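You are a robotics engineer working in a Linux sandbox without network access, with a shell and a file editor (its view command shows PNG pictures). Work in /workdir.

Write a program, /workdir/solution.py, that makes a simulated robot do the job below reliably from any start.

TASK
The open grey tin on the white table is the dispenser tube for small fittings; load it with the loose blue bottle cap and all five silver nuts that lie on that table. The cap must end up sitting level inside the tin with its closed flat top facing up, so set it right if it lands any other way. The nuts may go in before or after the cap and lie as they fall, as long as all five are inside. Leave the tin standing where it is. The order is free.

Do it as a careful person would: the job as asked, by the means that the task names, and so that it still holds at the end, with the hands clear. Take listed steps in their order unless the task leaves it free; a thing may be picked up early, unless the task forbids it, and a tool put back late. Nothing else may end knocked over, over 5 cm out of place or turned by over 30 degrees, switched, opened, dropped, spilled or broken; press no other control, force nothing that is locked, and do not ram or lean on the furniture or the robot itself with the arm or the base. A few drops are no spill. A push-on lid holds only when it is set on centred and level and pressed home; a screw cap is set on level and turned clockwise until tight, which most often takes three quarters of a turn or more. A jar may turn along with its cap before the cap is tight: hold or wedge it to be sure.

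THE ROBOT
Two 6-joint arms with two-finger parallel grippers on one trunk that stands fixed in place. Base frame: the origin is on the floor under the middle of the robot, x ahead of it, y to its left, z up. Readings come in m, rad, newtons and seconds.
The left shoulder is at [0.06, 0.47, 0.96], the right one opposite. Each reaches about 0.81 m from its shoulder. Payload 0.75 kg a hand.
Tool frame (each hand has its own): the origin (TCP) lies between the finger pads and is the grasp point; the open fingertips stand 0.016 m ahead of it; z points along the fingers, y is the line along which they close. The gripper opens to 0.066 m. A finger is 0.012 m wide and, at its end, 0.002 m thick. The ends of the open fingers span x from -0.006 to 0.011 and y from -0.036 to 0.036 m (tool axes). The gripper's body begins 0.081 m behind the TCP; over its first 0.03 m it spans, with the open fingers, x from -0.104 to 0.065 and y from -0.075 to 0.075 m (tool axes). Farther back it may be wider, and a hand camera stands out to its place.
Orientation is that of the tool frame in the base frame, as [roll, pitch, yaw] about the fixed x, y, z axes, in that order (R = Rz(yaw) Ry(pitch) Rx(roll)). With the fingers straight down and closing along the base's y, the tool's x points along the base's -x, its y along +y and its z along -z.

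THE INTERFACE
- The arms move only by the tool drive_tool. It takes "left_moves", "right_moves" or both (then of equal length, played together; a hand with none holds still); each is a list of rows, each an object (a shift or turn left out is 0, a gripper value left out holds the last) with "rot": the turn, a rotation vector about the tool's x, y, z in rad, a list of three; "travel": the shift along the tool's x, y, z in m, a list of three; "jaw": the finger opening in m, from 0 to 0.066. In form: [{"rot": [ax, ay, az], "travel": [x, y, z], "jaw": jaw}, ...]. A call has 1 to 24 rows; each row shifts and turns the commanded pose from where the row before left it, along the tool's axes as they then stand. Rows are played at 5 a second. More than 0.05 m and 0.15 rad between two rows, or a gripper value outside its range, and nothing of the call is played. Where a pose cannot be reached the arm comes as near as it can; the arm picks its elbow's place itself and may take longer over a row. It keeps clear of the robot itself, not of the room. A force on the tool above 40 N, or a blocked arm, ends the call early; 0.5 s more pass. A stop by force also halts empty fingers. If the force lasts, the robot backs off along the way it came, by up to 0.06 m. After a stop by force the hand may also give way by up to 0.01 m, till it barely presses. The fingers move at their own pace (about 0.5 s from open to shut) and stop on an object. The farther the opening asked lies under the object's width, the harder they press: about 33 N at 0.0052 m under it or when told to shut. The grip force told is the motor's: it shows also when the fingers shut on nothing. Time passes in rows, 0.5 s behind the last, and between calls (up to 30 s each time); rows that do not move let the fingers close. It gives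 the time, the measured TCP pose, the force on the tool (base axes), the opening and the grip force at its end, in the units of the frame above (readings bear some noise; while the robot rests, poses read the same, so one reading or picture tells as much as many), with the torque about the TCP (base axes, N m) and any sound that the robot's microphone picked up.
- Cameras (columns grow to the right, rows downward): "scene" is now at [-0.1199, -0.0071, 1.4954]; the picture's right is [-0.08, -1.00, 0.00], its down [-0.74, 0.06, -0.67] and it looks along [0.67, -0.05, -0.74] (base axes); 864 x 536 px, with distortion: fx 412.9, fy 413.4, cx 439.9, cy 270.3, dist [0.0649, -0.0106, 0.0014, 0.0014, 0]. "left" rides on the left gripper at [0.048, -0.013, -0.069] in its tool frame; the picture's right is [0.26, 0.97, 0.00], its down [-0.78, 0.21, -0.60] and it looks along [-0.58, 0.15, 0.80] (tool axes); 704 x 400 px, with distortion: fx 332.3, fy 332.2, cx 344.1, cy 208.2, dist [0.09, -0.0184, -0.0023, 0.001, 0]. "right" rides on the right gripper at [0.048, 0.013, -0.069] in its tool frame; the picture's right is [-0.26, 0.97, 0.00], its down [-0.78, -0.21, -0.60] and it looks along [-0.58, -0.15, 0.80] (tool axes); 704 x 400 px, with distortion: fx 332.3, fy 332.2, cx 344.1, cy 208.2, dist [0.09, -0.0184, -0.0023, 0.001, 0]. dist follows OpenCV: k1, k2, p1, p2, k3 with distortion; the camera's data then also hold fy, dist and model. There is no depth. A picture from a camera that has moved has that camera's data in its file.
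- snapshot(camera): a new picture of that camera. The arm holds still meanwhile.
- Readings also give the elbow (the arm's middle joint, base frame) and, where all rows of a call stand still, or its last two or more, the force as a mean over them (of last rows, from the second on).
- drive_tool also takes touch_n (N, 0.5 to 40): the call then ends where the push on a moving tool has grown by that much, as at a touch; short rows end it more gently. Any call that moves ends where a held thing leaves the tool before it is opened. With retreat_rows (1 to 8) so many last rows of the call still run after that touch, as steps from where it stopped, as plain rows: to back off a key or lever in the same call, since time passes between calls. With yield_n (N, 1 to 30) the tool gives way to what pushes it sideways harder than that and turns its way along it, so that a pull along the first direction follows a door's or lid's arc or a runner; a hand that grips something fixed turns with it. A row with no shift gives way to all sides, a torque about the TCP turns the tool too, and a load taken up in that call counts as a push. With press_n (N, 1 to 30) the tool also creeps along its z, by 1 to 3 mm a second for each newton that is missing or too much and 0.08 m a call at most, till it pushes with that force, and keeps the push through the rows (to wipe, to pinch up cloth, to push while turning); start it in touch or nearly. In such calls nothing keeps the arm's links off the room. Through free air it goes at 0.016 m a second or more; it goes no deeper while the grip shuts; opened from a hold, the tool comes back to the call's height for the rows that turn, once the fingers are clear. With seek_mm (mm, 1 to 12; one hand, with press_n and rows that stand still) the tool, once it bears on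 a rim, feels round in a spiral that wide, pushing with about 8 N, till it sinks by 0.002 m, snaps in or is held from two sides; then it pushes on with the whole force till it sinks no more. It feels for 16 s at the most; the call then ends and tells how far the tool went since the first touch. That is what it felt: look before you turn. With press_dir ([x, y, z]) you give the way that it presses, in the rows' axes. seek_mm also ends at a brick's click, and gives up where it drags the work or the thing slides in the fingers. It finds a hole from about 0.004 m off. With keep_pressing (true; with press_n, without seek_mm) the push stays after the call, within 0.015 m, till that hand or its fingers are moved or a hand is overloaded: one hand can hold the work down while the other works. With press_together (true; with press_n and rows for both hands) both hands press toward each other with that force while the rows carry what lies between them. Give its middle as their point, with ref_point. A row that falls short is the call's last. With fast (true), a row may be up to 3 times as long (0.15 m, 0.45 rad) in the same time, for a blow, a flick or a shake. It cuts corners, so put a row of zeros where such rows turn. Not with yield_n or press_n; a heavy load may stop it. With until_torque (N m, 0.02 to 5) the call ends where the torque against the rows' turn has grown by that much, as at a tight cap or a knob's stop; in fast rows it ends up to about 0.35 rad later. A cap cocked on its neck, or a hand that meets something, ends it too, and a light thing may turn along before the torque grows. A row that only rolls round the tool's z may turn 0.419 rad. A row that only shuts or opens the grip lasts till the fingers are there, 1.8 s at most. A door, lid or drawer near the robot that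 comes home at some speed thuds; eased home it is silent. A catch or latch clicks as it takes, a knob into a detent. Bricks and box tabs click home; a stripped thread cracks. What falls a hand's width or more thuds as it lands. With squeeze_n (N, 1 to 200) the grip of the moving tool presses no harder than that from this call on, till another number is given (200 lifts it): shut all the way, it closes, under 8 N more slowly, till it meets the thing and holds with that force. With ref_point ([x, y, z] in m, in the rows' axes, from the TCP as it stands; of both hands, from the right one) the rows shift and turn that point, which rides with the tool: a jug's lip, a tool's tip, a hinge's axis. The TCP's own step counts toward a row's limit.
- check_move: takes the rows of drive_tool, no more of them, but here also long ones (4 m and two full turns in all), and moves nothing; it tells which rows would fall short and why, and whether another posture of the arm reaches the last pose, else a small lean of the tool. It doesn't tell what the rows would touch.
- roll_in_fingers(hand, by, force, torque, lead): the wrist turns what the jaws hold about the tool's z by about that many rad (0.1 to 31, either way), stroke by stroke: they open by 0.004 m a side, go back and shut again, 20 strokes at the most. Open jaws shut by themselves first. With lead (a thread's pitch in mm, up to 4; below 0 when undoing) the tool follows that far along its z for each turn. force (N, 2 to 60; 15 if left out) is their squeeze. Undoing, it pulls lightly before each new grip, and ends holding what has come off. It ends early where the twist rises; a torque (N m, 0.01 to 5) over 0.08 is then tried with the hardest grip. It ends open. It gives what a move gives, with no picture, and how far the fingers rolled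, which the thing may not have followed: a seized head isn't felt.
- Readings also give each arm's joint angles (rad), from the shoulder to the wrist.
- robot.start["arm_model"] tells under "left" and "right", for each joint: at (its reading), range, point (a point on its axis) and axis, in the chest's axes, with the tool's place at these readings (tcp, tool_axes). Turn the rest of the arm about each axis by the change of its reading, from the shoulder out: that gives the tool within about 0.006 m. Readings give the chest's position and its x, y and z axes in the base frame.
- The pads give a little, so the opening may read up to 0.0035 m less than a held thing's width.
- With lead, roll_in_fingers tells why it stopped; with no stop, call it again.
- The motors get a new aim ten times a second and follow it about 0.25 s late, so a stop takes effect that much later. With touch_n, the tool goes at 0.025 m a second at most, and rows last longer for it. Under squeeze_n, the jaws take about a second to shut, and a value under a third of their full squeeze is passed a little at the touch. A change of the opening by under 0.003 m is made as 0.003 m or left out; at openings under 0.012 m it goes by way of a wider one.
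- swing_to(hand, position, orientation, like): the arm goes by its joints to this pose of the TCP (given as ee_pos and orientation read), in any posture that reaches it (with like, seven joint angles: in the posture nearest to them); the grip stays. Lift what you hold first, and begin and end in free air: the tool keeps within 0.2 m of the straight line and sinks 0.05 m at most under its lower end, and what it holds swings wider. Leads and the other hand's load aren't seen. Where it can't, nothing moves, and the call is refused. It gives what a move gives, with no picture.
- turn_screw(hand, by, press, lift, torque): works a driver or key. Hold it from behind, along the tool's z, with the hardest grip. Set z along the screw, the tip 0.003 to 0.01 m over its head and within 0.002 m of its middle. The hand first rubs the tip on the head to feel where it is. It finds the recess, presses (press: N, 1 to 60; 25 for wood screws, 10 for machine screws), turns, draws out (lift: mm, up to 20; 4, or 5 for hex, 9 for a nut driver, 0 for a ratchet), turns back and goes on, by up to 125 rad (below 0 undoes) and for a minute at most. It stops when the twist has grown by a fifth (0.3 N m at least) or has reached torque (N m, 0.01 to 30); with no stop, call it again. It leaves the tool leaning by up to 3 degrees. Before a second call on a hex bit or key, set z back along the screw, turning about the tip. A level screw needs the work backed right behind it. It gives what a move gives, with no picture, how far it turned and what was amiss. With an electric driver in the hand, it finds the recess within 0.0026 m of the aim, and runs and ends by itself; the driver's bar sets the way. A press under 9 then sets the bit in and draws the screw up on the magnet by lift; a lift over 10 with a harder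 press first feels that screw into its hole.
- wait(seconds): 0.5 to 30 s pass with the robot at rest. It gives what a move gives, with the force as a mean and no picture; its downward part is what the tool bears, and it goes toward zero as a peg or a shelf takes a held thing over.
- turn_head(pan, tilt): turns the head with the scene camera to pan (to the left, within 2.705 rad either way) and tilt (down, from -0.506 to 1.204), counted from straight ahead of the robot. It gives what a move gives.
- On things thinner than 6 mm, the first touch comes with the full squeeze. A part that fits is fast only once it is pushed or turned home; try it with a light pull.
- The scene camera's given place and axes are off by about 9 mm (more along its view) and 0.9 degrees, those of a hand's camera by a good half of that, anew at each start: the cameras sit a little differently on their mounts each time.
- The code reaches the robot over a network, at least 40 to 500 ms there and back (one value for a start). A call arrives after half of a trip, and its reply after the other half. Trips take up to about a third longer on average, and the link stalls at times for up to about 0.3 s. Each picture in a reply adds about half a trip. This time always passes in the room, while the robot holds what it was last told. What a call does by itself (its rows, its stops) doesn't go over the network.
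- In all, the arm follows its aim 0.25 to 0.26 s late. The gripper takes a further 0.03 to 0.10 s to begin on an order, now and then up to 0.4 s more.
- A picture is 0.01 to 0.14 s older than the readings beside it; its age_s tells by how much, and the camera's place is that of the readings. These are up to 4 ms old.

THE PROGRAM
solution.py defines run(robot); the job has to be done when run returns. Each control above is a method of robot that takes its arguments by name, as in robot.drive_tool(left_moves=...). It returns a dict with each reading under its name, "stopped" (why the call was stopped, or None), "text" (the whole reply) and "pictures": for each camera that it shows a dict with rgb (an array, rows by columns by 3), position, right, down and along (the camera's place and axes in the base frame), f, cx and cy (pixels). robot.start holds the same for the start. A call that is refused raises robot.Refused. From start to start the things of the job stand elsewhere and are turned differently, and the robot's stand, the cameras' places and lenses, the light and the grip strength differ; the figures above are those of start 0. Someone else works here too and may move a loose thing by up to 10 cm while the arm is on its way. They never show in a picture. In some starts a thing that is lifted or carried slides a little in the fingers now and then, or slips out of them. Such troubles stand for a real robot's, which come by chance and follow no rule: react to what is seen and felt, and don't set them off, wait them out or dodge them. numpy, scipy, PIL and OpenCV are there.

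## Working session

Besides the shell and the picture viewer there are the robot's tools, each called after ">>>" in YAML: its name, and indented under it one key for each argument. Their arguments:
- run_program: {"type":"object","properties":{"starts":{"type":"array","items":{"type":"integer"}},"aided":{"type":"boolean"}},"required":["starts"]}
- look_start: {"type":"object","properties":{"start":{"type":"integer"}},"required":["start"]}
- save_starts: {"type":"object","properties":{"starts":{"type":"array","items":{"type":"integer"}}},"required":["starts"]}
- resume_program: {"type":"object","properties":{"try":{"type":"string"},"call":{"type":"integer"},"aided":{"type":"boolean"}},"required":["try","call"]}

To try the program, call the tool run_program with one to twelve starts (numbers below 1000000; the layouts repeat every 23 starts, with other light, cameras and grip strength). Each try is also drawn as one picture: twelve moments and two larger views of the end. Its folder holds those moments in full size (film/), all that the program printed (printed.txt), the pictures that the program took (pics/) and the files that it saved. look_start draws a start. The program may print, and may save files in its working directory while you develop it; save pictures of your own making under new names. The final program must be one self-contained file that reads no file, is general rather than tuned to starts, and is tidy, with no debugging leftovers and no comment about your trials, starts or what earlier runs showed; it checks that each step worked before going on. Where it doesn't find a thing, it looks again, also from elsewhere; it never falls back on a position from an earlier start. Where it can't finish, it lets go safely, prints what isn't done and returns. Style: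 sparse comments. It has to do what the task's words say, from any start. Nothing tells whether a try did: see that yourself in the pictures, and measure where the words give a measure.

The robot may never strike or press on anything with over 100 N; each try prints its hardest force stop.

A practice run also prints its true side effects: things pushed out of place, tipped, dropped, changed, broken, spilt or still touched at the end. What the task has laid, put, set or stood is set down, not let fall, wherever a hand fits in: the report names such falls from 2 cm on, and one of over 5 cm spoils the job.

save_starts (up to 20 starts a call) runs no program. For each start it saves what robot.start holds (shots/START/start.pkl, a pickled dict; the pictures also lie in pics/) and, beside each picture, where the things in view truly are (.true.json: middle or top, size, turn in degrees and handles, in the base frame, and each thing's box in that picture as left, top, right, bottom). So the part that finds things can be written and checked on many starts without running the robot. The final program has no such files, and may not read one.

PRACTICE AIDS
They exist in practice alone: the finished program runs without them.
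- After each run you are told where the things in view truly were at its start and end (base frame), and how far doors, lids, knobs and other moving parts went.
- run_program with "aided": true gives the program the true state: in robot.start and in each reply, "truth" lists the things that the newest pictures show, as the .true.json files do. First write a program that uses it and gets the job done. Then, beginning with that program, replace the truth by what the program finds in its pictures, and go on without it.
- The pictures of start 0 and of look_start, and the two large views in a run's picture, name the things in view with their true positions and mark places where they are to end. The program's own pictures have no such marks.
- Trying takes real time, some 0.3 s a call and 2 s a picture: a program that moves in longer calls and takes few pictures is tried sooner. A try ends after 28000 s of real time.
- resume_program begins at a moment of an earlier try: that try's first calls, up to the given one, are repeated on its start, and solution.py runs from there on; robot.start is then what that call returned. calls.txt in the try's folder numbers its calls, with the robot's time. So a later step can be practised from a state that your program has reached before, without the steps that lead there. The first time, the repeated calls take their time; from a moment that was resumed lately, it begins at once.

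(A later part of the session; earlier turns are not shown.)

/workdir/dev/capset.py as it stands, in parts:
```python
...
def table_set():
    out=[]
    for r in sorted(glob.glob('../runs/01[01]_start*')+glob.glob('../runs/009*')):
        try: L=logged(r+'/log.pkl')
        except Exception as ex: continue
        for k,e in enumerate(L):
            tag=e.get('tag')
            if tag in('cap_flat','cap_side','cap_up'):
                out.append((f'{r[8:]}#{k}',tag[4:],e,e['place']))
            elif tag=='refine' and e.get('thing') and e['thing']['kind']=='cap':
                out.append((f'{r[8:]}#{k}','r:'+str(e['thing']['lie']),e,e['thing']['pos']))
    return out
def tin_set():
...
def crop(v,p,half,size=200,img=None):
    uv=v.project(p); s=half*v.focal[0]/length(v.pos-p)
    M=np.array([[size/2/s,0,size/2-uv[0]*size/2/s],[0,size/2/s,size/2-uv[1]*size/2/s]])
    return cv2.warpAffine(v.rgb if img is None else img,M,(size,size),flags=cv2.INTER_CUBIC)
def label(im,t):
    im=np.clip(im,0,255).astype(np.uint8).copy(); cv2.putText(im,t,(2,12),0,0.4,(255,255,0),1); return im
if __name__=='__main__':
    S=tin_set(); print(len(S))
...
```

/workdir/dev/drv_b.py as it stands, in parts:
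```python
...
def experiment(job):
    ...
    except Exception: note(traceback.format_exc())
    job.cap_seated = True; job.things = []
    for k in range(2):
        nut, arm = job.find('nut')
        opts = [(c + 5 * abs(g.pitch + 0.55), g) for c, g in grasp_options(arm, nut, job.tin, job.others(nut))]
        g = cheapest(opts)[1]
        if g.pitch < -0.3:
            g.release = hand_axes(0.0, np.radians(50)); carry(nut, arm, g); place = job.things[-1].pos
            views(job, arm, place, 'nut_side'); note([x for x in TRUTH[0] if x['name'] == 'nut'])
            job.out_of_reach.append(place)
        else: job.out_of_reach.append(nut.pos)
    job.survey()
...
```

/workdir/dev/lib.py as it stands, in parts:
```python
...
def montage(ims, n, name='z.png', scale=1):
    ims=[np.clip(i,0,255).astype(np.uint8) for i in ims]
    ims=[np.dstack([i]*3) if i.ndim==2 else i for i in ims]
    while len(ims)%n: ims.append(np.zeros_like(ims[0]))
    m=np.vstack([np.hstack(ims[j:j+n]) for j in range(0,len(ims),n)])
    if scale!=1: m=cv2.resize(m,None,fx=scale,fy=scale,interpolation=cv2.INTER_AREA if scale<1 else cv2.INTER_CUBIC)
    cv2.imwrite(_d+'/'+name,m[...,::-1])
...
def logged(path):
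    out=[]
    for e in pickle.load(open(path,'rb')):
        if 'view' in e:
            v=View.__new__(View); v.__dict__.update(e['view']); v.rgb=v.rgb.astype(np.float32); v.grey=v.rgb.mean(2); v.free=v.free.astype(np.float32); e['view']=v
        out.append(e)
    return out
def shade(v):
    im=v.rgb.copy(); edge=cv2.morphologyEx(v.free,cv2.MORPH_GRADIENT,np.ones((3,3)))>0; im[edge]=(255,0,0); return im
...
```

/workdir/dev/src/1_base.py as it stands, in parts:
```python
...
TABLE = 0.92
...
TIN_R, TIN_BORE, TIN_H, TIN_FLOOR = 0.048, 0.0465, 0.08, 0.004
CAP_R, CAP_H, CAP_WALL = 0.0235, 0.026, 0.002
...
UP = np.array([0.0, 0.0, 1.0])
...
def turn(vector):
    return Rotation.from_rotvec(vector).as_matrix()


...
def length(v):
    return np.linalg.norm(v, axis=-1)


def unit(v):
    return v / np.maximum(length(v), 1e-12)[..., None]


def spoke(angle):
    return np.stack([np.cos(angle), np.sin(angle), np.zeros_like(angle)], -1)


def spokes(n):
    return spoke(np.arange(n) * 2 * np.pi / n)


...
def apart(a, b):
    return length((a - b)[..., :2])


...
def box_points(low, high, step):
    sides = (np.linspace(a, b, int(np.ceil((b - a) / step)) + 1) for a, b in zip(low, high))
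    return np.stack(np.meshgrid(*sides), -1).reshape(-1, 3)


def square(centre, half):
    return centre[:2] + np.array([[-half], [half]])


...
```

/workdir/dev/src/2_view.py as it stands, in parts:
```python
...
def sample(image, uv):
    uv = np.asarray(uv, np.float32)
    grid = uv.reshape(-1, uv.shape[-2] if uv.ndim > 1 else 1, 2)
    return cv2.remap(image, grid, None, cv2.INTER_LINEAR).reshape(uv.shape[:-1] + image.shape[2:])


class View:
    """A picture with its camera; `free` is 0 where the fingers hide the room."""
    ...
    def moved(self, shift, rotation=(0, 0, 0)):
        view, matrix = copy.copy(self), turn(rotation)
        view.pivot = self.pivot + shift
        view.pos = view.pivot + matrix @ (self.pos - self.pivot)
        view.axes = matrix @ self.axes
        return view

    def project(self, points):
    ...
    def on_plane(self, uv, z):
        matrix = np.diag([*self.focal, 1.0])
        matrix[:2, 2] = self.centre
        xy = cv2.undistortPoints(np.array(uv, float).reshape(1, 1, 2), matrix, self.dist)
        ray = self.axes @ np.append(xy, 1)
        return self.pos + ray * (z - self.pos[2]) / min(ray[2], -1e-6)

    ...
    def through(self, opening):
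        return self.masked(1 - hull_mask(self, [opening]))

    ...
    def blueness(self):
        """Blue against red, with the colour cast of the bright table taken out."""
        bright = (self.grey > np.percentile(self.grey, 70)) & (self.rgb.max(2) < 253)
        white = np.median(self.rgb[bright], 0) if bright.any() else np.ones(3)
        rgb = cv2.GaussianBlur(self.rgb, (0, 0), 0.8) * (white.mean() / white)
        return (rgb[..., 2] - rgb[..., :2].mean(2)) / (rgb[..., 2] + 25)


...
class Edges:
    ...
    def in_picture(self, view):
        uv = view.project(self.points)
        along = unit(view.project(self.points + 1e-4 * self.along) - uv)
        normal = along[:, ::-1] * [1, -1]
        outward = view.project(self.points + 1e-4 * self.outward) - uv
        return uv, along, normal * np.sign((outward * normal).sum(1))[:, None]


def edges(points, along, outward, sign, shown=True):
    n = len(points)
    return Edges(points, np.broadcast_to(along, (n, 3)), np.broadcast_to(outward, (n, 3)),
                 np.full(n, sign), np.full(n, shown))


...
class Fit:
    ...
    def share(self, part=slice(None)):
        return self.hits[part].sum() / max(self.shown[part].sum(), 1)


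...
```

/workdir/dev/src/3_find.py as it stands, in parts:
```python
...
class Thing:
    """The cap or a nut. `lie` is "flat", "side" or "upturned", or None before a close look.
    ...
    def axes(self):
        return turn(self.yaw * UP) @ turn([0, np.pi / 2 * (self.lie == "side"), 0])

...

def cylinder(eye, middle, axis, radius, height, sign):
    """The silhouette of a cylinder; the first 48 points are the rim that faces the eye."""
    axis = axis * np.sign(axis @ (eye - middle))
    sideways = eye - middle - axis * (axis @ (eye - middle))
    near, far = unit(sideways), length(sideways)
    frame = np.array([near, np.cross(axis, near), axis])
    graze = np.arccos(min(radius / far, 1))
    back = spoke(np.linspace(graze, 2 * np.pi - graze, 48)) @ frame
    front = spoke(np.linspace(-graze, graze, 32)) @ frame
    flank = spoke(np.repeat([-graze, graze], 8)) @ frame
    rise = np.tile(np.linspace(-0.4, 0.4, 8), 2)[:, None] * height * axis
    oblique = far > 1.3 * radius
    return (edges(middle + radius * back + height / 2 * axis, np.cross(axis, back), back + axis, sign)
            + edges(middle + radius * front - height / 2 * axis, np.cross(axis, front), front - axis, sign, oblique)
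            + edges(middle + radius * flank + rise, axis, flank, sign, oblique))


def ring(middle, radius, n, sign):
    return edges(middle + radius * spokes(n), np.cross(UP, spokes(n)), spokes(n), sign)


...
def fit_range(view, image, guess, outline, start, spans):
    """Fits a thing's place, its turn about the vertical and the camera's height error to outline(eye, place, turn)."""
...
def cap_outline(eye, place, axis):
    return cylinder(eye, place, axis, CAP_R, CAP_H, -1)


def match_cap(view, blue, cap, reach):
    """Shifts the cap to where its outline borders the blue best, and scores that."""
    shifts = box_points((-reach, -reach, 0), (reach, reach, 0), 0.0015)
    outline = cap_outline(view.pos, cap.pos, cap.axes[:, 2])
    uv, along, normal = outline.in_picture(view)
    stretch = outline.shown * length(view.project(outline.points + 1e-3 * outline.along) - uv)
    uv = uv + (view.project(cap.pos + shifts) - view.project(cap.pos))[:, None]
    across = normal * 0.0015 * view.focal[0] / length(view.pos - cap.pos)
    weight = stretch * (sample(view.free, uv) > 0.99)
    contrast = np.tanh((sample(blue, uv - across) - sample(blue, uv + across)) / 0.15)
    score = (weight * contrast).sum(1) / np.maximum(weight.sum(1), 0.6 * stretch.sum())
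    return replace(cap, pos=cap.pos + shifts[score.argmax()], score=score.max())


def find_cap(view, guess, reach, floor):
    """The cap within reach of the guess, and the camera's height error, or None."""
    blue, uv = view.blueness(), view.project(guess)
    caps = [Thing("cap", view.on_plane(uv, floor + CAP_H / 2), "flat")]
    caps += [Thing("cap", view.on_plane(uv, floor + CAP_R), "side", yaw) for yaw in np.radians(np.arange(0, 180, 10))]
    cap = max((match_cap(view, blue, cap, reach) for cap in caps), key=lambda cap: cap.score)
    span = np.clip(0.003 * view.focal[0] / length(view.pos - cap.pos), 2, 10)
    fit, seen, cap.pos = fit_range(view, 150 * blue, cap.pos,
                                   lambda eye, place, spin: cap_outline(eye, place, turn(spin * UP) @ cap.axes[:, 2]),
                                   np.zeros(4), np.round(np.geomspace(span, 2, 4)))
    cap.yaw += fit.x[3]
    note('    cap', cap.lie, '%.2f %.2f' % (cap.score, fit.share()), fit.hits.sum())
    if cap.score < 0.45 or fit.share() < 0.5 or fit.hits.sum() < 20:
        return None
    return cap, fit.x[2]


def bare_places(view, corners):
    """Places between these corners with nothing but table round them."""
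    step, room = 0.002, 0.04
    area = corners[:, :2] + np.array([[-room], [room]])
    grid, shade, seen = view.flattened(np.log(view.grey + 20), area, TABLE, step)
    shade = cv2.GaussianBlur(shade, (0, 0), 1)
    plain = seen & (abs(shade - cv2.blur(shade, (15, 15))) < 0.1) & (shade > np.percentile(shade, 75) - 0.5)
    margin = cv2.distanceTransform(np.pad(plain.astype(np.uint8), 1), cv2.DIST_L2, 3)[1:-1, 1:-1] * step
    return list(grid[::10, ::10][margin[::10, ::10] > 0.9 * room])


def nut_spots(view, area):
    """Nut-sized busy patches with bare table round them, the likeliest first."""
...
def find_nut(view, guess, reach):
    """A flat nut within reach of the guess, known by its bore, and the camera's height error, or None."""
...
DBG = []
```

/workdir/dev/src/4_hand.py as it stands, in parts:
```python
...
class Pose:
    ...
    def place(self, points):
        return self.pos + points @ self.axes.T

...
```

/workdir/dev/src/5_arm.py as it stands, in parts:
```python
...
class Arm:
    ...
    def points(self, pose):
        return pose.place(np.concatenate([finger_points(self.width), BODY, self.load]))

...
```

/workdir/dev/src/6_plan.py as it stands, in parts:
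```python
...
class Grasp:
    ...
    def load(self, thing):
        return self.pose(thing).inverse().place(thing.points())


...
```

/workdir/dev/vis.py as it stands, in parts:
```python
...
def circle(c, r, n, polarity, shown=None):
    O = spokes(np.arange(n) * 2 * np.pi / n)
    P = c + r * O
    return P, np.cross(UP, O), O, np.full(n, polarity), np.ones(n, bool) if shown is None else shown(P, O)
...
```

View /workdir/dev/z.png

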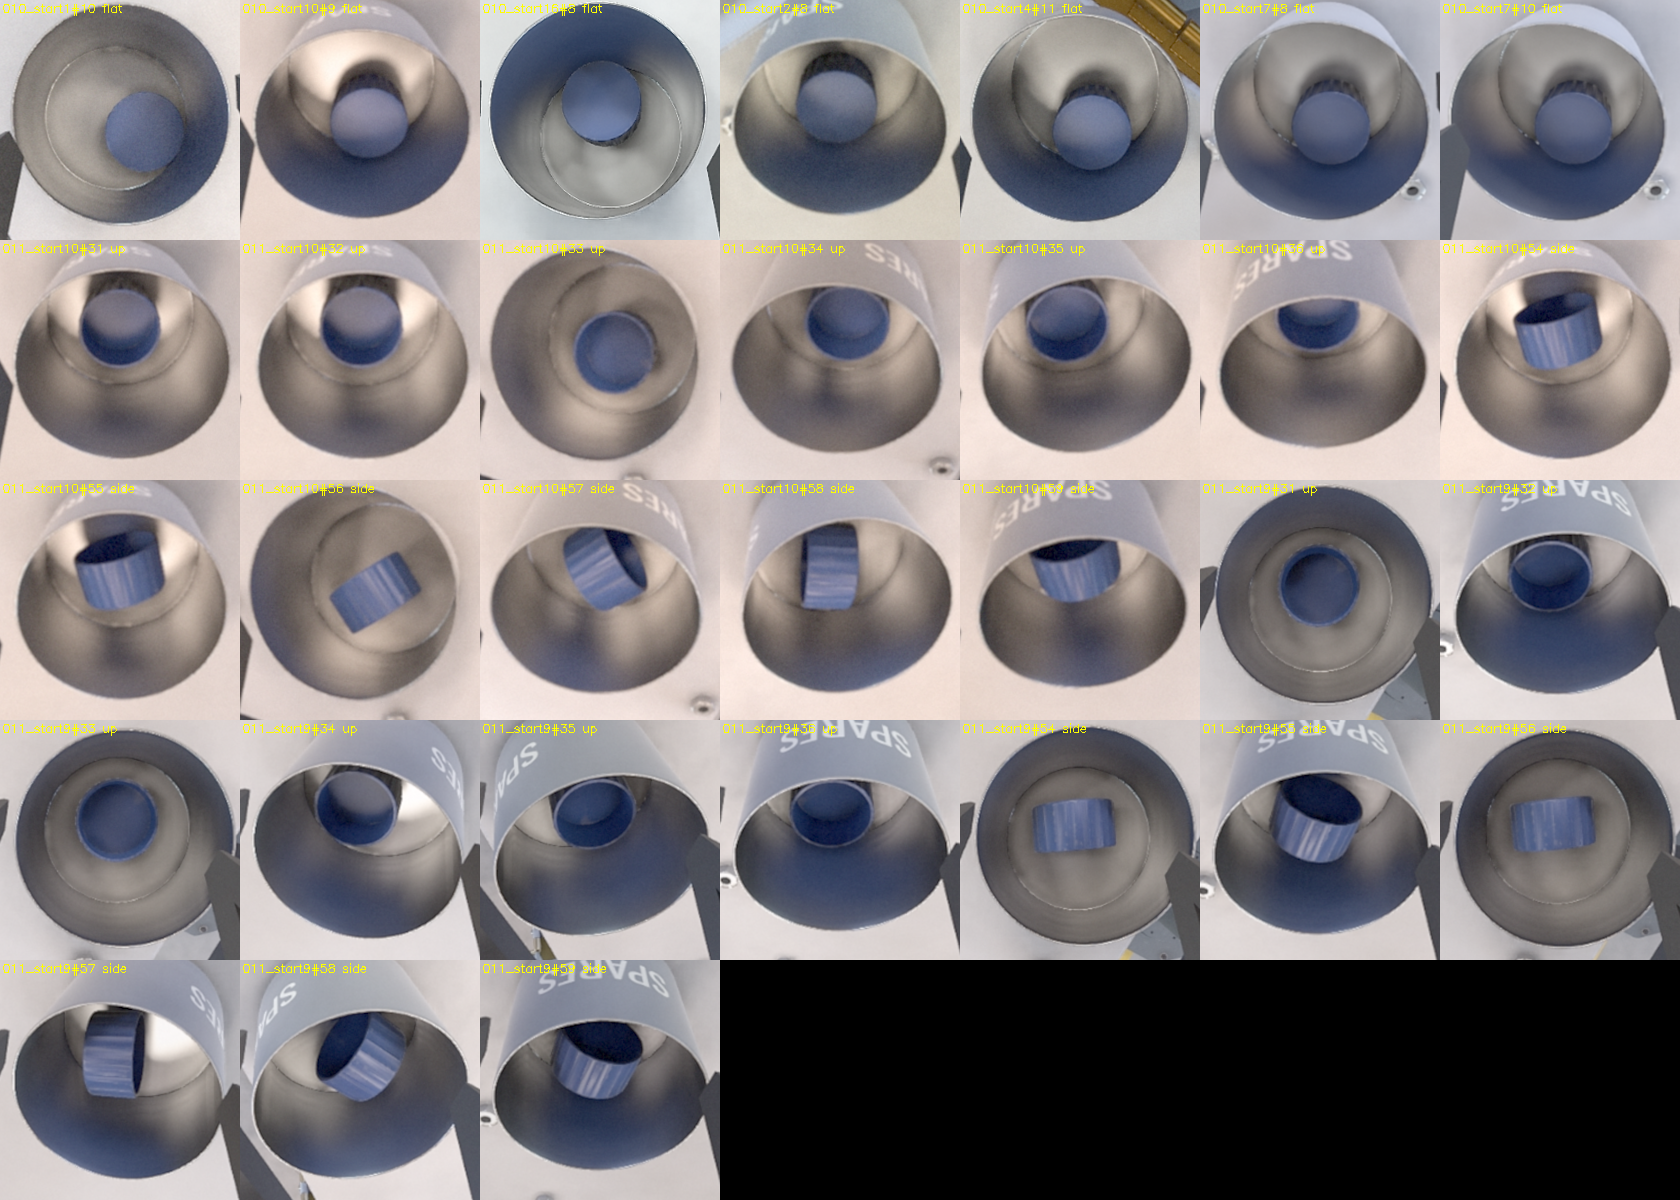

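View /workdir/dev/z2.png

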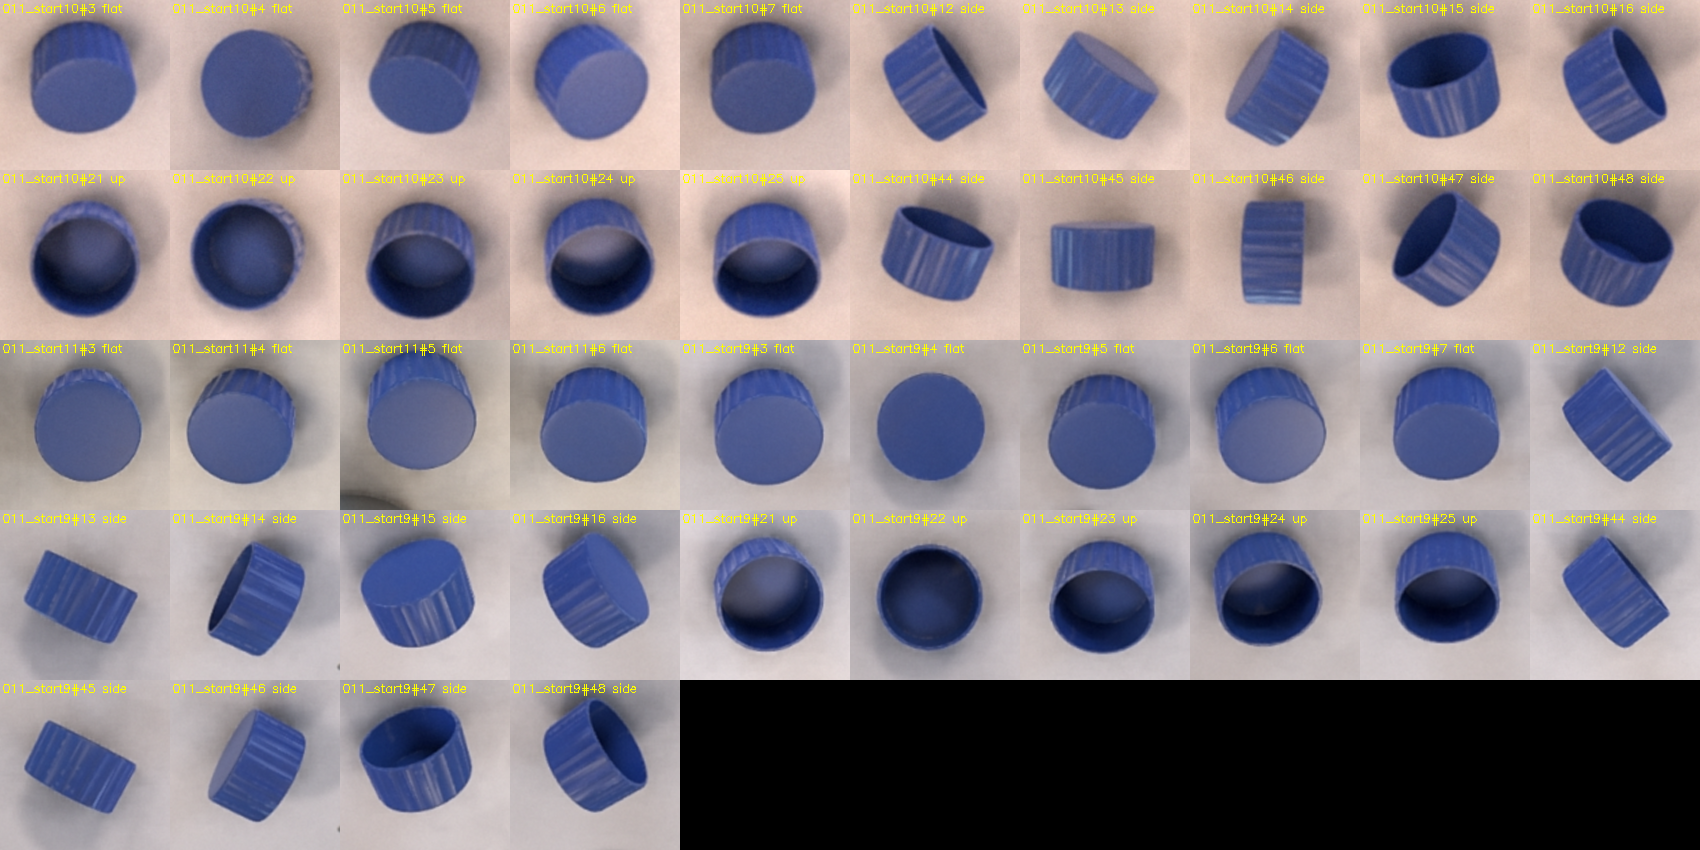

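```bash
cd /workdir/dev; cat > c1.py <<'EOF'
from capset import *
import time
def sharp_edges(view):
    """Per pixel: the doubled direction of a sharp colour edge, as long as the edge is clear."""
    image = np.log(view.rgb[..., ::2] + 15)
    detail = cv2.GaussianBlur(image, (0, 0), 1.2) - cv2.GaussianBlur(image, (0, 0), 6)
    dy, dx = np.gradient(detail, axis=(0, 1))
    a, b, power = (cv2.GaussianBlur(d.sum(2), (0, 0), 1) for d in (dx * dx - dy * dy, 2 * dx * dy, dx * dx + dy * dy))
    return np.dstack([a, b]) / (power[..., None] + EPS ** 2)
EPS=0.02
def tin_cap_outline(eye, cap):
    if cap.lie=='side': return cylinder(eye, cap.pos, cap.axes[:,2], CAP_R, CAP_H, 0)
    return ring(cap.pos+CAP_H/2*UP, CAP_R, 64, 0)
def match(view, E, blue, cap, reach):
    shifts = box_points((-reach, -reach, 0), (reach, reach, 0), 0.001)
    shifts = shifts[length(shifts) < reach]
    outline = tin_cap_outline(view.pos, cap)
    uv, along, normal = outline.in_picture(view)
    stretch = outline.shown * length(view.project(outline.points + 1e-3 * outline.along) - uv)
    uv = uv + (view.project(cap.pos + shifts) - view.project(cap.pos))[:, None]
    across = normal * 0.003 * view.focal[0] / length(view.pos - cap.pos)
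    weight = stretch * (sample(view.free, uv) > 0.99)
    dbl = np.stack([normal[:,0]**2-normal[:,1]**2, 2*normal.prod(1)],1)
    contrast = (sample(E, uv)*dbl).sum(2) * np.clip(sample(blue, uv-across)/0.12,0,1)
    score = (weight * contrast).sum(1) / np.maximum(weight.sum(1), 0.7 * stretch.sum())
    return replace(cap, pos=cap.pos + shifts[score.argmax()], score=score.max())
ims=[]
for n,l,e in tin_set():
    v=e['view'].through(e['tin']+TIN_H*UP+TIN_BORE*spokes(48)); t0=time.time()
    E=sharp_edges(v); blue=v.blueness()
    flat=match(v,E,blue,Thing('cap',e['tin']+(TIN_FLOOR+CAP_H/2)*UP,'flat'),0.028)
    side=max((match(v,E,blue,Thing('cap',e['tin']+(TIN_FLOOR+CAP_R)*UP,'side',y),0.028) for y in np.radians(np.arange(0,180,10))),key=lambda c:c.score)
    print(n,l,'%.2f %.2f'%(flat.score,side.score),'slant %.0f'%np.degrees(np.arccos(unit(v.pos-e['tin'])[2])),'%.1fs'%(time.time()-t0))
    c=max(flat,side,key=lambda c:c.score); o=tin_cap_outline(v.pos,c); im=(np.clip(v.rgb/255,0,1)**0.6*255).astype(np.uint8)
    for p in v.project(o.points[o.shown]): cv2.circle(im,tuple(int(round(x)) for x in p),0,(255,0,0),-1)
    ims.append(label(crop(v,e['tin']+0.04*UP,0.055,200,im),n+' '+l))
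montage(ims,8)
EOF
python c1.py
```

```text
010_start1#10 flat 0.77 0.28 slant 2 0.2s
010_start10#9 flat 0.75 0.57 slant 20 0.2s
010_start16#8 flat 0.88 0.41 slant 10 0.2s
010_start2#8 flat 0.68 0.50 slant 25 0.2s
010_start4#11 flat 0.74 0.53 slant 13 0.2s
010_start7#8 flat 0.71 0.52 slant 15 0.2s
010_start7#10 flat 0.71 0.52 slant 16 0.3s
011_start10#31 up 0.89 0.59 slant 19 0.3s
011_start10#32 up 0.91 0.62 slant 20 0.3s
011_start10#33 up 0.86 0.51 slant 12 0.2s
011_start10#34 up 0.91 0.66 slant 27 0.3s
011_start10#35 up 0.88 0.68 slant 25 0.2s
011_start10#36 up 0.70 0.54 slant 31 0.2s
011_start10#54 side 0.56 0.79 slant 19 0.2s
011_start10#55 side 0.55 0.80 slant 19 0.3s
011_start10#56 side 0.32 0.58 slant 13 0.3s
011_start10#57 side 0.49 0.76 slant 27 0.2s
011_start10#58 side 0.39 0.81 slant 26 0.2s
011_start10#59 side 0.63 0.54 slant 31 0.2s
011_start9#31 up 0.85 0.33 slant 0 0.3s
011_start9#32 up 0.83 0.64 slant 29 0.2s
011_start9#33 up 0.88 0.42 slant 5 0.2s
011_start9#34 up 0.85 0.66 slant 26 0.2s
011_start9#35 up 0.84 0.63 slant 30 0.2s
011_start9#36 up 0.80 0.63 slant 31 0.2s
011_start9#54 side 0.37 0.51 slant 1 0.2s
011_start9#55 side 0.60 0.85 slant 29 0.2s
011_start9#56 side 0.34 0.79 slant 4 0.2s
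011_start9#57 side 0.35 0.84 slant 26 0.2s
011_start9#58 side 0.64 0.80 slant 28 0.2s
011_start9#59 side 0.66 0.76 slant 32 0.2s
```

```bash
cd /workdir/dev; python - <<'EOF'
import re
p='src/3_find.py'; s=open(p).read()
a=s.index('def cylinder('); b=s.index('def ring(')
s=s[:a]+'''def cylinder(eye, middle, axis, radius, height, sign):
    """The silhouette of a cylinder; the first 48 points lie on the end that is nearer to the eye."""
    beyond = axis @ (eye - middle)
    sideways = eye - middle - axis * beyond
    axis, near, far = axis * np.sign(beyond), unit(sideways), length(sideways)
    frame = np.array([near, np.cross(axis, near), axis])
    graze = np.arccos(min(radius / far, 1))
    arc = (graze, 2 * np.pi - graze) if abs(beyond) > height / 2 else (-graze, graze)
    first = spoke(np.linspace(*arc, 48)) @ frame
    second = spoke(np.linspace(-graze, graze, 32)) @ frame
    flank = spoke(np.repeat([-graze, graze], 8)) @ frame
    rise = np.tile(np.linspace(-0.4, 0.4, 8), 2)[:, None] * height * axis
    oblique = far > 1.3 * radius
    outward = first + axis if abs(beyond) > height / 2 else axis
    return (edges(middle + radius * first + height / 2 * axis, np.cross(axis, first), outward, sign)
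            + edges(middle + radius * second - height / 2 * axis, np.cross(axis, second), -axis, sign, oblique)
            + edges(middle + radius * flank + rise, axis, flank, sign, oblique))


'''+s[b:]
a=s.index('def match_cap('); b=s.index('def bare_places(')
s=s[:a]+'''def slide(view, cap, outline, reach, step, evidence):
    """Shifts the cap to where evidence(pixels, normals, pixels per metre) best backs its outline, and scores that."""
    shifts = box_points((-reach, -reach, 0), (reach, reach, 0), step)
    uv, _, normal = outline.in_picture(view)
    stretch = outline.shown * length(view.project(outline.points + 1e-3 * outline.along) - uv)
    uv = uv + (view.project(cap.pos + shifts) - view.project(cap.pos))[:, None]
    weight = stretch * (sample(view.free, uv) > 0.99)
    backing = evidence(uv, normal, view.focal[0] / length(view.pos - cap.pos))
    score = (weight * backing).sum(1) / np.maximum(weight.sum(1), 0.65 * stretch.sum())
    return replace(cap, pos=cap.pos + shifts[score.argmax()], score=score.max())


def cap_lies(view, place, floor):
    """The cap as it may lie on that floor where the view shows this place."""
    uv = view.project(place)
    return [Thing("cap", view.on_plane(uv, floor + CAP_H / 2), "flat"),
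            *(Thing("cap", view.on_plane(uv, floor + CAP_R), "side", yaw) for yaw in np.radians(np.arange(0, 180, 10)))]


def find_cap(view, guess, reach):
    """The cap on the table within reach of the guess, and the camera's height error, or None."""
    blue = view.blueness()

    def border(uv, normal, scale):
        return np.tanh((sample(blue, uv - 0.0015 * scale * normal) - sample(blue, uv + 0.0015 * scale * normal)) / 0.15)

    options = []
    for height in np.linspace(-0.014, 0.014, 5):
        seen = view.moved(height * UP)
        for cap in cap_lies(seen, guess + height * UP, TABLE):
            options.append((slide(seen, cap, cap_outline(seen.pos, cap.pos, cap.axes[:, 2]), reach, 0.0015, border), height))
    cap, height = max(options, key=lambda option: option[0].score - 3 * abs(option[1]))
    span = np.clip(0.003 * view.focal[0] / length(view.pos - cap.pos), 2, 10)
    fit, seen, cap.pos = fit_range(view.moved(height * UP), 150 * blue, cap.pos,
                                   lambda eye, place, spin: cap_outline(eye, place, turn(spin * UP) @ cap.axes[:, 2]),
                                   np.zeros(4), np.round(np.geomspace(span, 2, 4)))
    cap.yaw += fit.x[3]
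    DBG[:] = cap, fit.share(), fit.hits.sum(), height + fit.x[2], seen
    if cap.score < 0.45 or fit.share() < 0.5 or fit.hits.sum() < 20:
        return None
    return cap, height + fit.x[2]


def find_cap_in_tin(view, tin):
    """The cap on the tin's floor, or None. The wall mirrors its blue, but without sharp edges."""
    view, blue = view.through(tin + TIN_H * UP + TIN_BORE * spokes(48)), view.blueness()
    image = np.log(view.rgb[..., ::2] + 15)
    dy, dx = np.gradient(cv2.GaussianBlur(image, (0, 0), 1.2) - cv2.GaussianBlur(image, (0, 0), 6), axis=(0, 1))
    xx, xy, yy = (cv2.GaussianBlur(d.sum(2), (0, 0), 1) for d in (dx * dx, dx * dy, dy * dy))
    grain = np.dstack([xx - yy, 2 * xy]) / (xx + yy + 4e-4)[..., None]

    def sharp_border(uv, normal, scale):
        doubled = np.stack([normal[:, 0] ** 2 - normal[:, 1] ** 2, 2 * normal.prod(1)], 1)
        return (sample(grain, uv) * doubled).sum(2) * np.clip(sample(blue, uv - 0.003 * scale * normal) / 0.12, 0, 1)

    def outline(cap):
        if cap.lie == "flat":
            return ring(cap.pos + CAP_H / 2 * UP, CAP_R, 64, 0)
        return cap_outline(view.pos, cap.pos, cap.axes[:, 2])

    lies = cap_lies(view, tin + CAP_R * UP, TABLE + TIN_FLOOR)
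    cap = max((slide(view, cap, outline(cap), 0.03, 0.001, sharp_border) for cap in lies), key=lambda cap: cap.score)
    DBG[:] = cap,
    return cap if cap.score > 0.5 else None


'''+s[b:]
open(p,'w').write(s)
EOF
cat > c2.py <<'EOF'
from capset import *
import time
res=[]
for n,l,e in tin_set():
    v=e['view']; find_cap_in_tin(v,e['tin']); c=DBG[0]
    res.append((n,'tin '+l,c,v,None))
    print(n,l,c.lie,'%.2f'%c.score, '' if (l=='side')==(c.lie=='side') else 'WRONG')
for n,l,e,p in table_set():
    v=e['view']; t0=time.time(); f=find_cap(v,p,0.015); c,share,hits,h,seen=DBG
    res.append((n,l,c,seen,e.get('top')))
    bad= not f or (l=='side' and c.lie!='side') or (l in('flat','up') and c.lie!='flat')
    if bad or c.score<0.85 or share<0.8 or abs(h)>0.008: print(n,l,c.lie,'%.2f %.2f %d h %.1f'%(c.score,share,hits,h*1000),(c.pos-p)*1000,'%.1fs'%(time.time()-t0),'WRONG' if bad else '')
pickle.dump([(n,l,vars(c),vars(v),t) for n,l,c,v,t in res],open('/tmp/capres.pkl','wb'))
EOF
python c2.py
```

```text
010_start1#10 flat flat 0.77 
010_start10#9 flat flat 0.76 
010_start16#8 flat flat 0.87 
010_start2#8 flat flat 0.71 
010_start4#11 flat flat 0.75 
010_start7#8 flat flat 0.72 
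010_start7#10 flat flat 0.72 
011_start10#31 up flat 0.90 
011_start10#32 up flat 0.92 
011_start10#33 up flat 0.87 
011_start10#34 up flat 0.92 
011_start10#35 up flat 0.90 
011_start10#36 up flat 0.79 
011_start10#54 side side 0.79 
011_start10#55 side side 0.80 
011_start10#56 side side 0.73 
011_start10#57 side side 0.76 
011_start10#58 side side 0.81 
011_start10#59 side flat 0.67 WRONG
011_start9#31 up flat 0.86 
011_start9#32 up flat 0.87 
011_start9#33 up flat 0.88 
011_start9#34 up flat 0.89 
011_start9#35 up flat 0.87 
011_start9#36 up flat 0.84 
011_start9#54 side side 0.79 
011_start9#55 side side 0.85 
011_start9#56 side side 0.77 
011_start9#57 side side 0.83 
011_start9#58 side side 0.78 
011_start9#59 side side 0.78 
009_start0#3 r:flat flat 0.96 0.79 76 h 1.5 [2.2 1.5 0. ] 0.2s 
009_start0#4 r:flat flat 0.96 0.77 74 h -0.6 [-0.   0.4  0. ] 0.2s 
010_start1#3 r:flat flat 0.95 0.77 74 h -0.9 [ 0.  -0.7  0. ] 0.2s 
010_start1#4 r:flat flat 0.95 0.75 72 h -0.4 [ 0.2 -0.7  0. ] 0.2s 
010_start4#6 r:flat flat 0.97 0.79 76 h -0.8 [-0.3  0.1  0. ] 0.2s 
011_start10#17 r:side side 0.78 0.81 78 h -0.7 [-1.3 -0.3  0. ] 0.2s 
011_start10#18 r:side side 0.75 0.40 38 h 4.0 [-1.4  0.1  0. ] 0.2s WRONG
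011_start11#7 r:upturned flat 0.91 0.92 88 h 11.4 [-5.5  3.6  0. ] 0.2s 
011_start9#24 up flat 0.92 0.92 88 h 8.6 [-4.  -1.8  0. ] 0.2s 
011_start9#25 up flat 0.94 0.92 88 h 9.2 [ 3.1 -0.6  0. ] 0.2s 
011_start9#26 r:flat flat 0.95 0.79 76 h 6.1 [1.7 1.4 0. ] 0.2s 
011_start9#27 r:flat flat 0.97 0.72 69 h -0.8 [0.8 0.2 0. ] 0.2s 
011_start9#45 side side 0.94 0.92 88 h 11.1 [0.6 2.6 0. ] 0.2s 
011_start9#48 side side 0.95 0.95 91 h 9.4 [ 1.8 -0.1  0. ] 0.2s 
011_start9#50 r:side side 0.97 0.79 76 h -1.1 [0.7 0.4 0. ] 0.2s 
```

```bash
cd /workdir/dev; cat > c3.py <<'EOF'
from capset import *
R=pickle.load(open('/tmp/capres.pkl','rb'))
ims=[]
rows=[]
for n,l,c,vv,top in R:
    c=Thing(**c); v=View.__new__(View); v.__dict__.update(vv)
    if n in('011_start10#17','011_start10#18'):
        im=shade(v).astype(np.uint8); o=cap_outline(v.pos,c.pos,c.axes[:,2])
        for p in v.project(o.points[o.shown]): cv2.circle(im,tuple(int(round(x)) for x in p),1,(255,255,0),-1)
        ims.append(im)
    if l.startswith('r:'): continue
    ax=c.axes[:,2]; ax=ax*np.sign(ax@(v.pos-c.pos)); mid=c.pos+CAP_H/2*ax
    facing=ax@unit(v.pos-mid)
    closed = l.endswith('flat') if c.lie=='flat' else (None if top is None else bool(top@ax>0))
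    radii=np.arange(0.1,1.01,0.025)
    pts=mid+CAP_R*radii[:,None,None]*(spokes(48)@c.axes.T)
    uv=v.project(pts); B=np.log(sample(cv2.GaussianBlur(v.rgb[...,2],(0,0),0.7),uv)+10)
    inner=B[radii<0.87]
    spread=np.percentile(inner,90)-np.percentile(inner,10)
    band=B[(radii>0.7)&(radii<0.89)].min(0); rim=B[(radii>0.92)&(radii<0.96)].mean(0)
    # flank brightness
    near=unit(v.pos-c.pos-ax*(ax@(v.pos-c.pos))); fl=spoke(np.linspace(-1,1,20))@np.array([near,np.cross(ax,near),ax])
    flank=np.log(np.median(sample(v.rgb[...,2],v.project(c.pos+CAP_R*fl)))+10)
    rows.append((l,str(closed),n,c.lie,'facing %.2f spread %.2f ridge med %.2f q75 %.2f  flank-dark %.2f'%(facing,spread,np.median(rim-band),np.percentile(rim-band,75),flank-np.percentile(inner,30))))
for r in sorted(rows): print(*r)
montage(ims,2)
EOF
python c3.py
```

```text
flat True 011_start10#3 flat facing 0.70 spread 0.03 ridge med 0.03 q75 0.04  flank-dark -0.02
flat True 011_start10#4 flat facing 0.94 spread 0.08 ridge med -0.00 q75 0.02  flank-dark -0.02
flat True 011_start10#5 flat facing 0.70 spread 0.02 ridge med 0.01 q75 0.02  flank-dark -0.16
flat True 011_start10#6 flat facing 0.74 spread 0.03 ridge med -0.01 q75 0.04  flank-dark 0.02
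flat True 011_start10#7 flat facing 0.70 spread 0.03 ridge med 0.02 q75 0.04  flank-dark -0.01
flat True 011_start11#3 flat facing 0.95 spread 0.02 ridge med 0.00 q75 0.03  flank-dark 0.03
flat True 011_start11#4 flat facing 0.85 spread 0.05 ridge med -0.00 q75 0.01  flank-dark -0.08
flat True 011_start11#5 flat facing 0.85 spread 0.04 ridge med 0.00 q75 0.04  flank-dark 0.04
flat True 011_start11#6 flat facing 0.78 spread 0.03 ridge med 0.03 q75 0.06  flank-dark 0.07
flat True 011_start9#3 flat facing 0.86 spread 0.04 ridge med 0.01 q75 0.03  flank-dark 0.05
flat True 011_start9#4 flat facing 1.00 spread 0.03 ridge med 0.01 q75 0.02  flank-dark -0.01
flat True 011_start9#5 flat facing 0.84 spread 0.04 ridge med -0.00 q75 0.03  flank-dark -0.02
flat True 011_start9#6 flat facing 0.80 spread 0.05 ridge med -0.00 q75 0.03  flank-dark -0.01
flat True 011_start9#7 flat facing 0.75 spread 0.04 ridge med 0.01 q75 0.06  flank-dark 0.07
side False 011_start10#12 side facing 0.14 spread 0.28 ridge med 0.21 q75 0.29  flank-dark 0.54
side False 011_start10#15 side facing 0.46 spread 0.40 ridge med 0.17 q75 0.28  flank-dark 0.64
side False 011_start10#16 side facing 0.25 spread 0.29 ridge med 0.20 q75 0.28  flank-dark 0.46
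side False 011_start10#44 side facing 0.24 spread 0.19 ridge med 0.35 q75 0.43  flank-dark 0.50
side False 011_start10#46 side facing -0.02 spread 0.09 ridge med 0.03 q75 0.08  flank-dark 0.03
side False 011_start10#47 side facing 0.35 spread 0.26 ridge med 0.17 q75 0.40  flank-dark 0.59
side False 011_start10#48 side facing 0.51 spread 0.17 ridge med 0.26 q75 0.32  flank-dark 0.51
side False 011_start9#13 side facing 0.00 spread 0.10 ridge med 0.03 q75 0.04  flank-dark 0.04
side False 011_start9#14 side facing 0.17 spread 0.27 ridge med 0.20 q75 0.29  flank-dark 0.46
side False 011_start9#44 side facing 0.06 spread 0.38 ridge med 0.11 q75 0.15  flank-dark 0.41
side False 011_start9#47 side facing 0.51 spread 0.46 ridge med 0.13 q75 0.20  flank-dark 0.54
side False 011_start9#48 side facing 0.31 spread 0.44 ridge med 0.16 q75 0.25  flank-dark 0.49
side True 011_start10#13 side facing 0.19 spread 0.06 ridge med 0.00 q75 0.02  flank-dark 0.05
side True 011_start10#14 side facing 0.20 spread 0.06 ridge med 0.01 q75 0.02  flank-dark 0.02
side True 011_start10#45 side facing 0.08 spread 0.06 ridge med 0.00 q75 0.02  flank-dark -0.07
side True 011_start9#12 side facing 0.06 spread 0.10 ridge med -0.01 q75 -0.00  flank-dark -0.17
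side True 011_start9#15 side facing 0.52 spread 0.03 ridge med -0.02 q75 -0.00  flank-dark -0.07
side True 011_start9#16 side facing 0.32 spread 0.04 ridge med -0.01 q75 0.00  flank-dark -0.11
side True 011_start9#45 side facing 0.01 spread 0.06 ridge med 0.04 q75 0.06  flank-dark 0.05
side True 011_start9#46 side facing 0.18 spread 0.06 ridge med -0.00 q75 0.01  flank-dark -0.07
tin flat True 010_start1#10 flat facing 0.99 spread 0.37 ridge med -0.03 q75 -0.01  flank-dark 0.10
tin flat True 010_start10#9 flat facing 0.88 spread 0.61 ridge med -0.09 q75 -0.03  flank-dark -0.64
tin flat True 010_start16#8 flat facing 0.96 spread 0.62 ridge med -0.06 q75 -0.00  flank-dark -0.42
tin flat True 010_start2#8 flat facing 0.86 spread 0.50 ridge med -0.06 q75 -0.04  flank-dark -1.09
tin flat True 010_start4#11 flat facing 0.93 spread 0.64 ridge med -0.06 q75 -0.03  flank-dark -0.56
tin flat True 010_start7#10 flat facing 0.91 spread 0.43 ridge med -0.02 q75 -0.01  flank-dark -0.18
tin flat True 010_start7#8 flat facing 0.92 spread 0.41 ridge med -0.04 q75 -0.02  flank-dark -0.36
tin side False 011_start10#59 flat facing 0.81 spread 1.46 ridge med -0.07 q75 0.04  flank-dark 0.24
tin side None 011_start10#54 side facing 0.28 spread 0.76 ridge med 0.17 q75 0.77  flank-dark 1.41
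tin side None 011_start10#55 side facing 0.28 spread 0.57 ridge med 0.27 q75 0.72  flank-dark 1.35
tin side None 011_start10#56 side facing -0.05 spread 0.44 ridge med -0.01 q75 0.02  flank-dark 0.07
tin side None 011_start10#57 side facing 0.22 spread 0.85 ridge med 0.04 q75 0.45  flank-dark 1.15
tin side None 011_start10#58 side facing 0.05 spread 0.79 ridge med 0.24 q75 0.41  flank-dark 1.14
tin side None 011_start9#54 side facing -0.03 spread 0.19 ridge med -0.01 q75 0.00  flank-dark 0.06
tin side None 011_start9#55 side facing 0.47 spread 0.25 ridge med 0.15 q75 0.22  flank-dark 1.30
tin side None 011_start9#56 side facing -0.02 spread 0.47 ridge med -0.02 q75 -0.00  flank-dark 0.12
tin side None 011_start9#57 side facing 0.13 spread 0.26 ridge med 0.34 q75 0.63  flank-dark 1.35
tin side None 011_start9#58 side facing 0.39 spread 0.38 ridge med 0.46 q75 0.70  flank-dark 1.16
tin side None 011_start9#59 side facing 0.57 spread 0.76 ridge med 0.17 q75 1.16  flank-dark 1.47
tin up False 011_start10#31 flat facing 0.94 spread 0.74 ridge med 0.29 q75 0.32  flank-dark -0.79
tin up False 011_start10#32 flat facing 0.93 spread 0.77 ridge med 0.18 q75 0.26  flank-dark -0.84
tin up False 011_start10#33 flat facing 0.97 spread 0.33 ridge med 0.20 q75 0.27  flank-dark -0.57
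tin up False 011_start10#34 flat facing 0.87 spread 0.51 ridge med 0.18 q75 0.32  flank-dark 0.58
tin up False 011_start10#35 flat facing 0.88 spread 0.65 ridge med 0.27 q75 0.34  flank-dark 0.99
tin up False 011_start10#36 flat facing 0.82 spread 0.78 ridge med 0.34 q75 0.48  flank-dark 1.00
tin up False 011_start9#31 flat facing 1.00 spread 0.55 ridge med 0.38 q75 0.54  flank-dark 0.49
tin up False 011_start9#32 flat facing 0.82 spread 0.58 ridge med 0.26 q75 0.40  flank-dark 1.23
tin up False 011_start9#33 flat facing 1.00 spread 0.35 ridge med 0.41 q75 0.50  flank-dark 0.01
tin up False 011_start9#34 flat facing 0.86 spread 0.97 ridge med 0.22 q75 0.43  flank-dark 1.14
tin up False 011_start9#35 flat facing 0.81 spread 0.53 ridge med 0.15 q75 0.47  flank-dark 1.07
tin up False 011_start9#36 flat facing 0.80 spread 0.59 ridge med 0.35 q75 0.40  flank-dark 1.28
up False 011_start10#21 flat facing 0.94 spread 0.75 ridge med 0.46 q75 0.51  flank-dark 0.73
up False 011_start10#22 flat facing 0.96 spread 0.47 ridge med 0.32 q75 0.48  flank-dark 0.44
up False 011_start10#23 flat facing 0.81 spread 0.67 ridge med 0.23 q75 0.36  flank-dark 0.59
up False 011_start10#24 flat facing 0.83 spread 0.99 ridge med 0.34 q75 0.45  flank-dark 0.88
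up False 011_start10#25 flat facing 0.74 spread 0.77 ridge med 0.26 q75 0.42  flank-dark 0.96
up False 011_start9#21 flat facing 0.92 spread 0.88 ridge med 0.42 q75 0.48  flank-dark 0.76
up False 011_start9#22 flat facing 1.00 spread 0.57 ridge med 0.49 q75 0.67  flank-dark 0.52
up False 011_start9#23 flat facing 0.84 spread 0.71 ridge med 0.29 q75 0.45  flank-dark 0.71
up False 011_start9#24 flat facing 0.81 spread 0.80 ridge med 0.33 q75 0.53  flank-dark 1.00
up False 011_start9#25 flat facing 0.76 spread 0.91 ridge med 0.36 q75 0.59  flank-dark 1.15
```

View /workdir/dev/z.png

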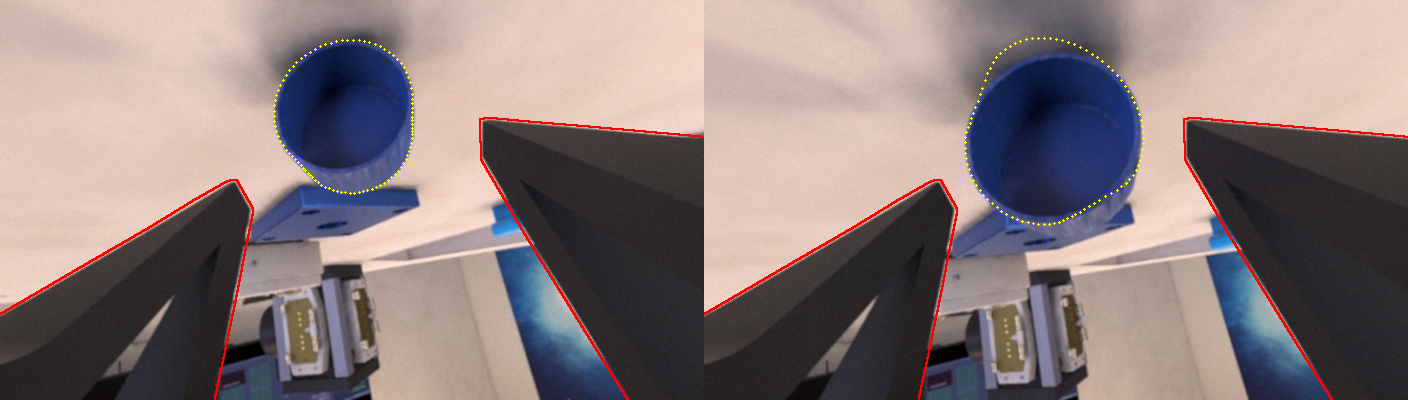

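```bash
cd /workdir/dev; cat > n1.py <<'EOF'
from capset import *
def edge_set():
    out=[]
    for r in ('../runs/011_start9','../runs/011_start10'):
        for k,e in enumerate(logged(r+'/log.pkl')):
            if e.get('tag')=='nut_side': out.append((f'{r[12:]}#{k}',e))
    return out
if __name__=='__main__':
    ims=[]
    for n,e in edge_set():
        v=e['view']; sp=nut_spots(v,square(e['place'],0.13)); sp=[s for s in sp if apart(s.pos,e['place'])<0.02]
        t=min((t for t in e['truth'] if t['name']=='nut'),key=lambda t:apart(np.array(t['centre']),e['place']))
        f=find_nut(v,sp[0].pos,0.006) if sp else None
        print(n,[round(float(s.score),3) for s in sp],f and 'FLAT',np.round(DBG[:3],2),{k:t[k] for k in t if k not in('name','box')},'slant %.0f'%np.degrees(np.arccos(unit(v.pos-e['place'])[2])))
        ims.append(label(crop(v,e['place'],0.022,200),n))
    montage(ims,5)
EOF
python n1.py
```

```text
start9#64 [0.028] None [0.1 0.2 0.4] {'centre': [0.387, 0.192, 0.928], 'size': [0.019, 0.016, 0.008], 'yaw': 21.0, 'tilt': 90, 'foot_top_z': [0.92, 0.936]} slant 21
start9#65 [] None [0.1 0.2 0.4] {'centre': [0.387, 0.192, 0.928], 'size': [0.019, 0.016, 0.008], 'yaw': 21.0, 'tilt': 90, 'foot_top_z': [0.92, 0.936]} slant 5
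start9#66 [0.05] None [0.1 0.2 0.7] {'centre': [0.387, 0.192, 0.928], 'size': [0.019, 0.016, 0.008], 'yaw': 21.0, 'tilt': 90, 'foot_top_z': [0.92, 0.936]} slant 31
start9#67 [0.044] None [0.1 0.3 0.6] {'centre': [0.387, 0.192, 0.928], 'size': [0.019, 0.016, 0.008], 'yaw': 21.0, 'tilt': 90, 'foot_top_z': [0.92, 0.936]} slant 35
start9#68 [0.03, 0.025] None [0.1 0.3 0.1] {'centre': [0.387, 0.192, 0.928], 'size': [0.019, 0.016, 0.008], 'yaw': 21.0, 'tilt': 90, 'foot_top_z': [0.92, 0.936]} slant 39
start9#75 [0.107] FLAT [0.8 0.5 0.9] {'centre': [0.326, -0.156, 0.924], 'size': [0.019, 0.016, 0.008], 'yaw': -103.0, 'tilt': 180, 'foot_top_z': [0.92, 0.928]} slant 20
start9#76 [0.085] FLAT [0.7 0.8 0.5] {'centre': [0.326, -0.156, 0.924], 'size': [0.019, 0.016, 0.008], 'yaw': -103.0, 'tilt': 180, 'foot_top_z': [0.92, 0.928]} slant 35
start9#77 [] None [0.7 0.8 0.5] {'centre': [0.326, -0.156, 0.924], 'size': [0.019, 0.016, 0.008], 'yaw': -103.0, 'tilt': 180, 'foot_top_z': [0.92, 0.928]} slant 32
start9#78 [0.114] FLAT [0.7 0.6 0.7] {'centre': [0.326, -0.156, 0.924], 'size': [0.019, 0.016, 0.008], 'yaw': -103.0, 'tilt': 180, 'foot_top_z': [0.92, 0.928]} slant 40
start10#64 [0.034] None [0.3 0.2 0.1] {'centre': [0.478, -0.314, 0.928], 'size': [0.019, 0.016, 0.008], 'yaw': -105.0, 'tilt': 90, 'foot_top_z': [0.916, 0.94]} slant 18
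start10#65 [] None [0.3 0.2 0.1] {'centre': [0.478, -0.314, 0.928], 'size': [0.019, 0.016, 0.008], 'yaw': -105.0, 'tilt': 90, 'foot_top_z': [0.916, 0.94]} slant 16
start10#66 [0.026, 0.024] None [0.2 0.4 0.1] {'centre': [0.478, -0.314, 0.928], 'size': [0.019, 0.016, 0.008], 'yaw': -105.0, 'tilt': 90, 'foot_top_z': [0.916, 0.94]} slant 34
start10#67 [0.031, 0.029] None [0.2 0.6 0.1] {'centre': [0.478, -0.314, 0.928], 'size': [0.019, 0.016, 0.008], 'yaw': -105.0, 'tilt': 90, 'foot_top_z': [0.916, 0.94]} slant 32
start10#68 [0.036] None [0.2 0.5 0.1] {'centre': [0.478, -0.314, 0.928], 'size': [0.019, 0.016, 0.008], 'yaw': -105.0, 'tilt': 90, 'foot_top_z': [0.916, 0.94]} slant 38
start10#73 [0.025] None [0.1 0.2 0.2] {'centre': [0.463, -0.247, 0.928], 'size': [0.019, 0.016, 0.008], 'yaw': -27.0, 'tilt': 90, 'foot_top_z': [0.92, 0.936]} slant 19
start10#74 [] None [0.1 0.2 0.2] {'centre': [0.463, -0.247, 0.928], 'size': [0.019, 0.016, 0.008], 'yaw': -27.0, 'tilt': 90, 'foot_top_z': [0.92, 0.936]} slant 16
start10#75 [0.036] None [0.3 0.6 0.1] {'centre': [0.463, -0.247, 0.928], 'size': [0.019, 0.016, 0.008], 'yaw': -27.0, 'tilt': 90, 'foot_top_z': [0.92, 0.936]} slant 33
start10#76 [0.047] None [0.1 0.3 0.1] {'centre': [0.463, -0.247, 0.928], 'size': [0.019, 0.016, 0.008], 'yaw': -27.0, 'tilt': 90, 'foot_top_z': [0.92, 0.936]} slant 31
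start10#77 [0.033] None [0.1 0.2 0.3] {'centre': [0.463, -0.247, 0.928], 'size': [0.019, 0.016, 0.008], 'yaw': -27.0, 'tilt': 90, 'foot_top_z': [0.92, 0.936]} slant 39
```

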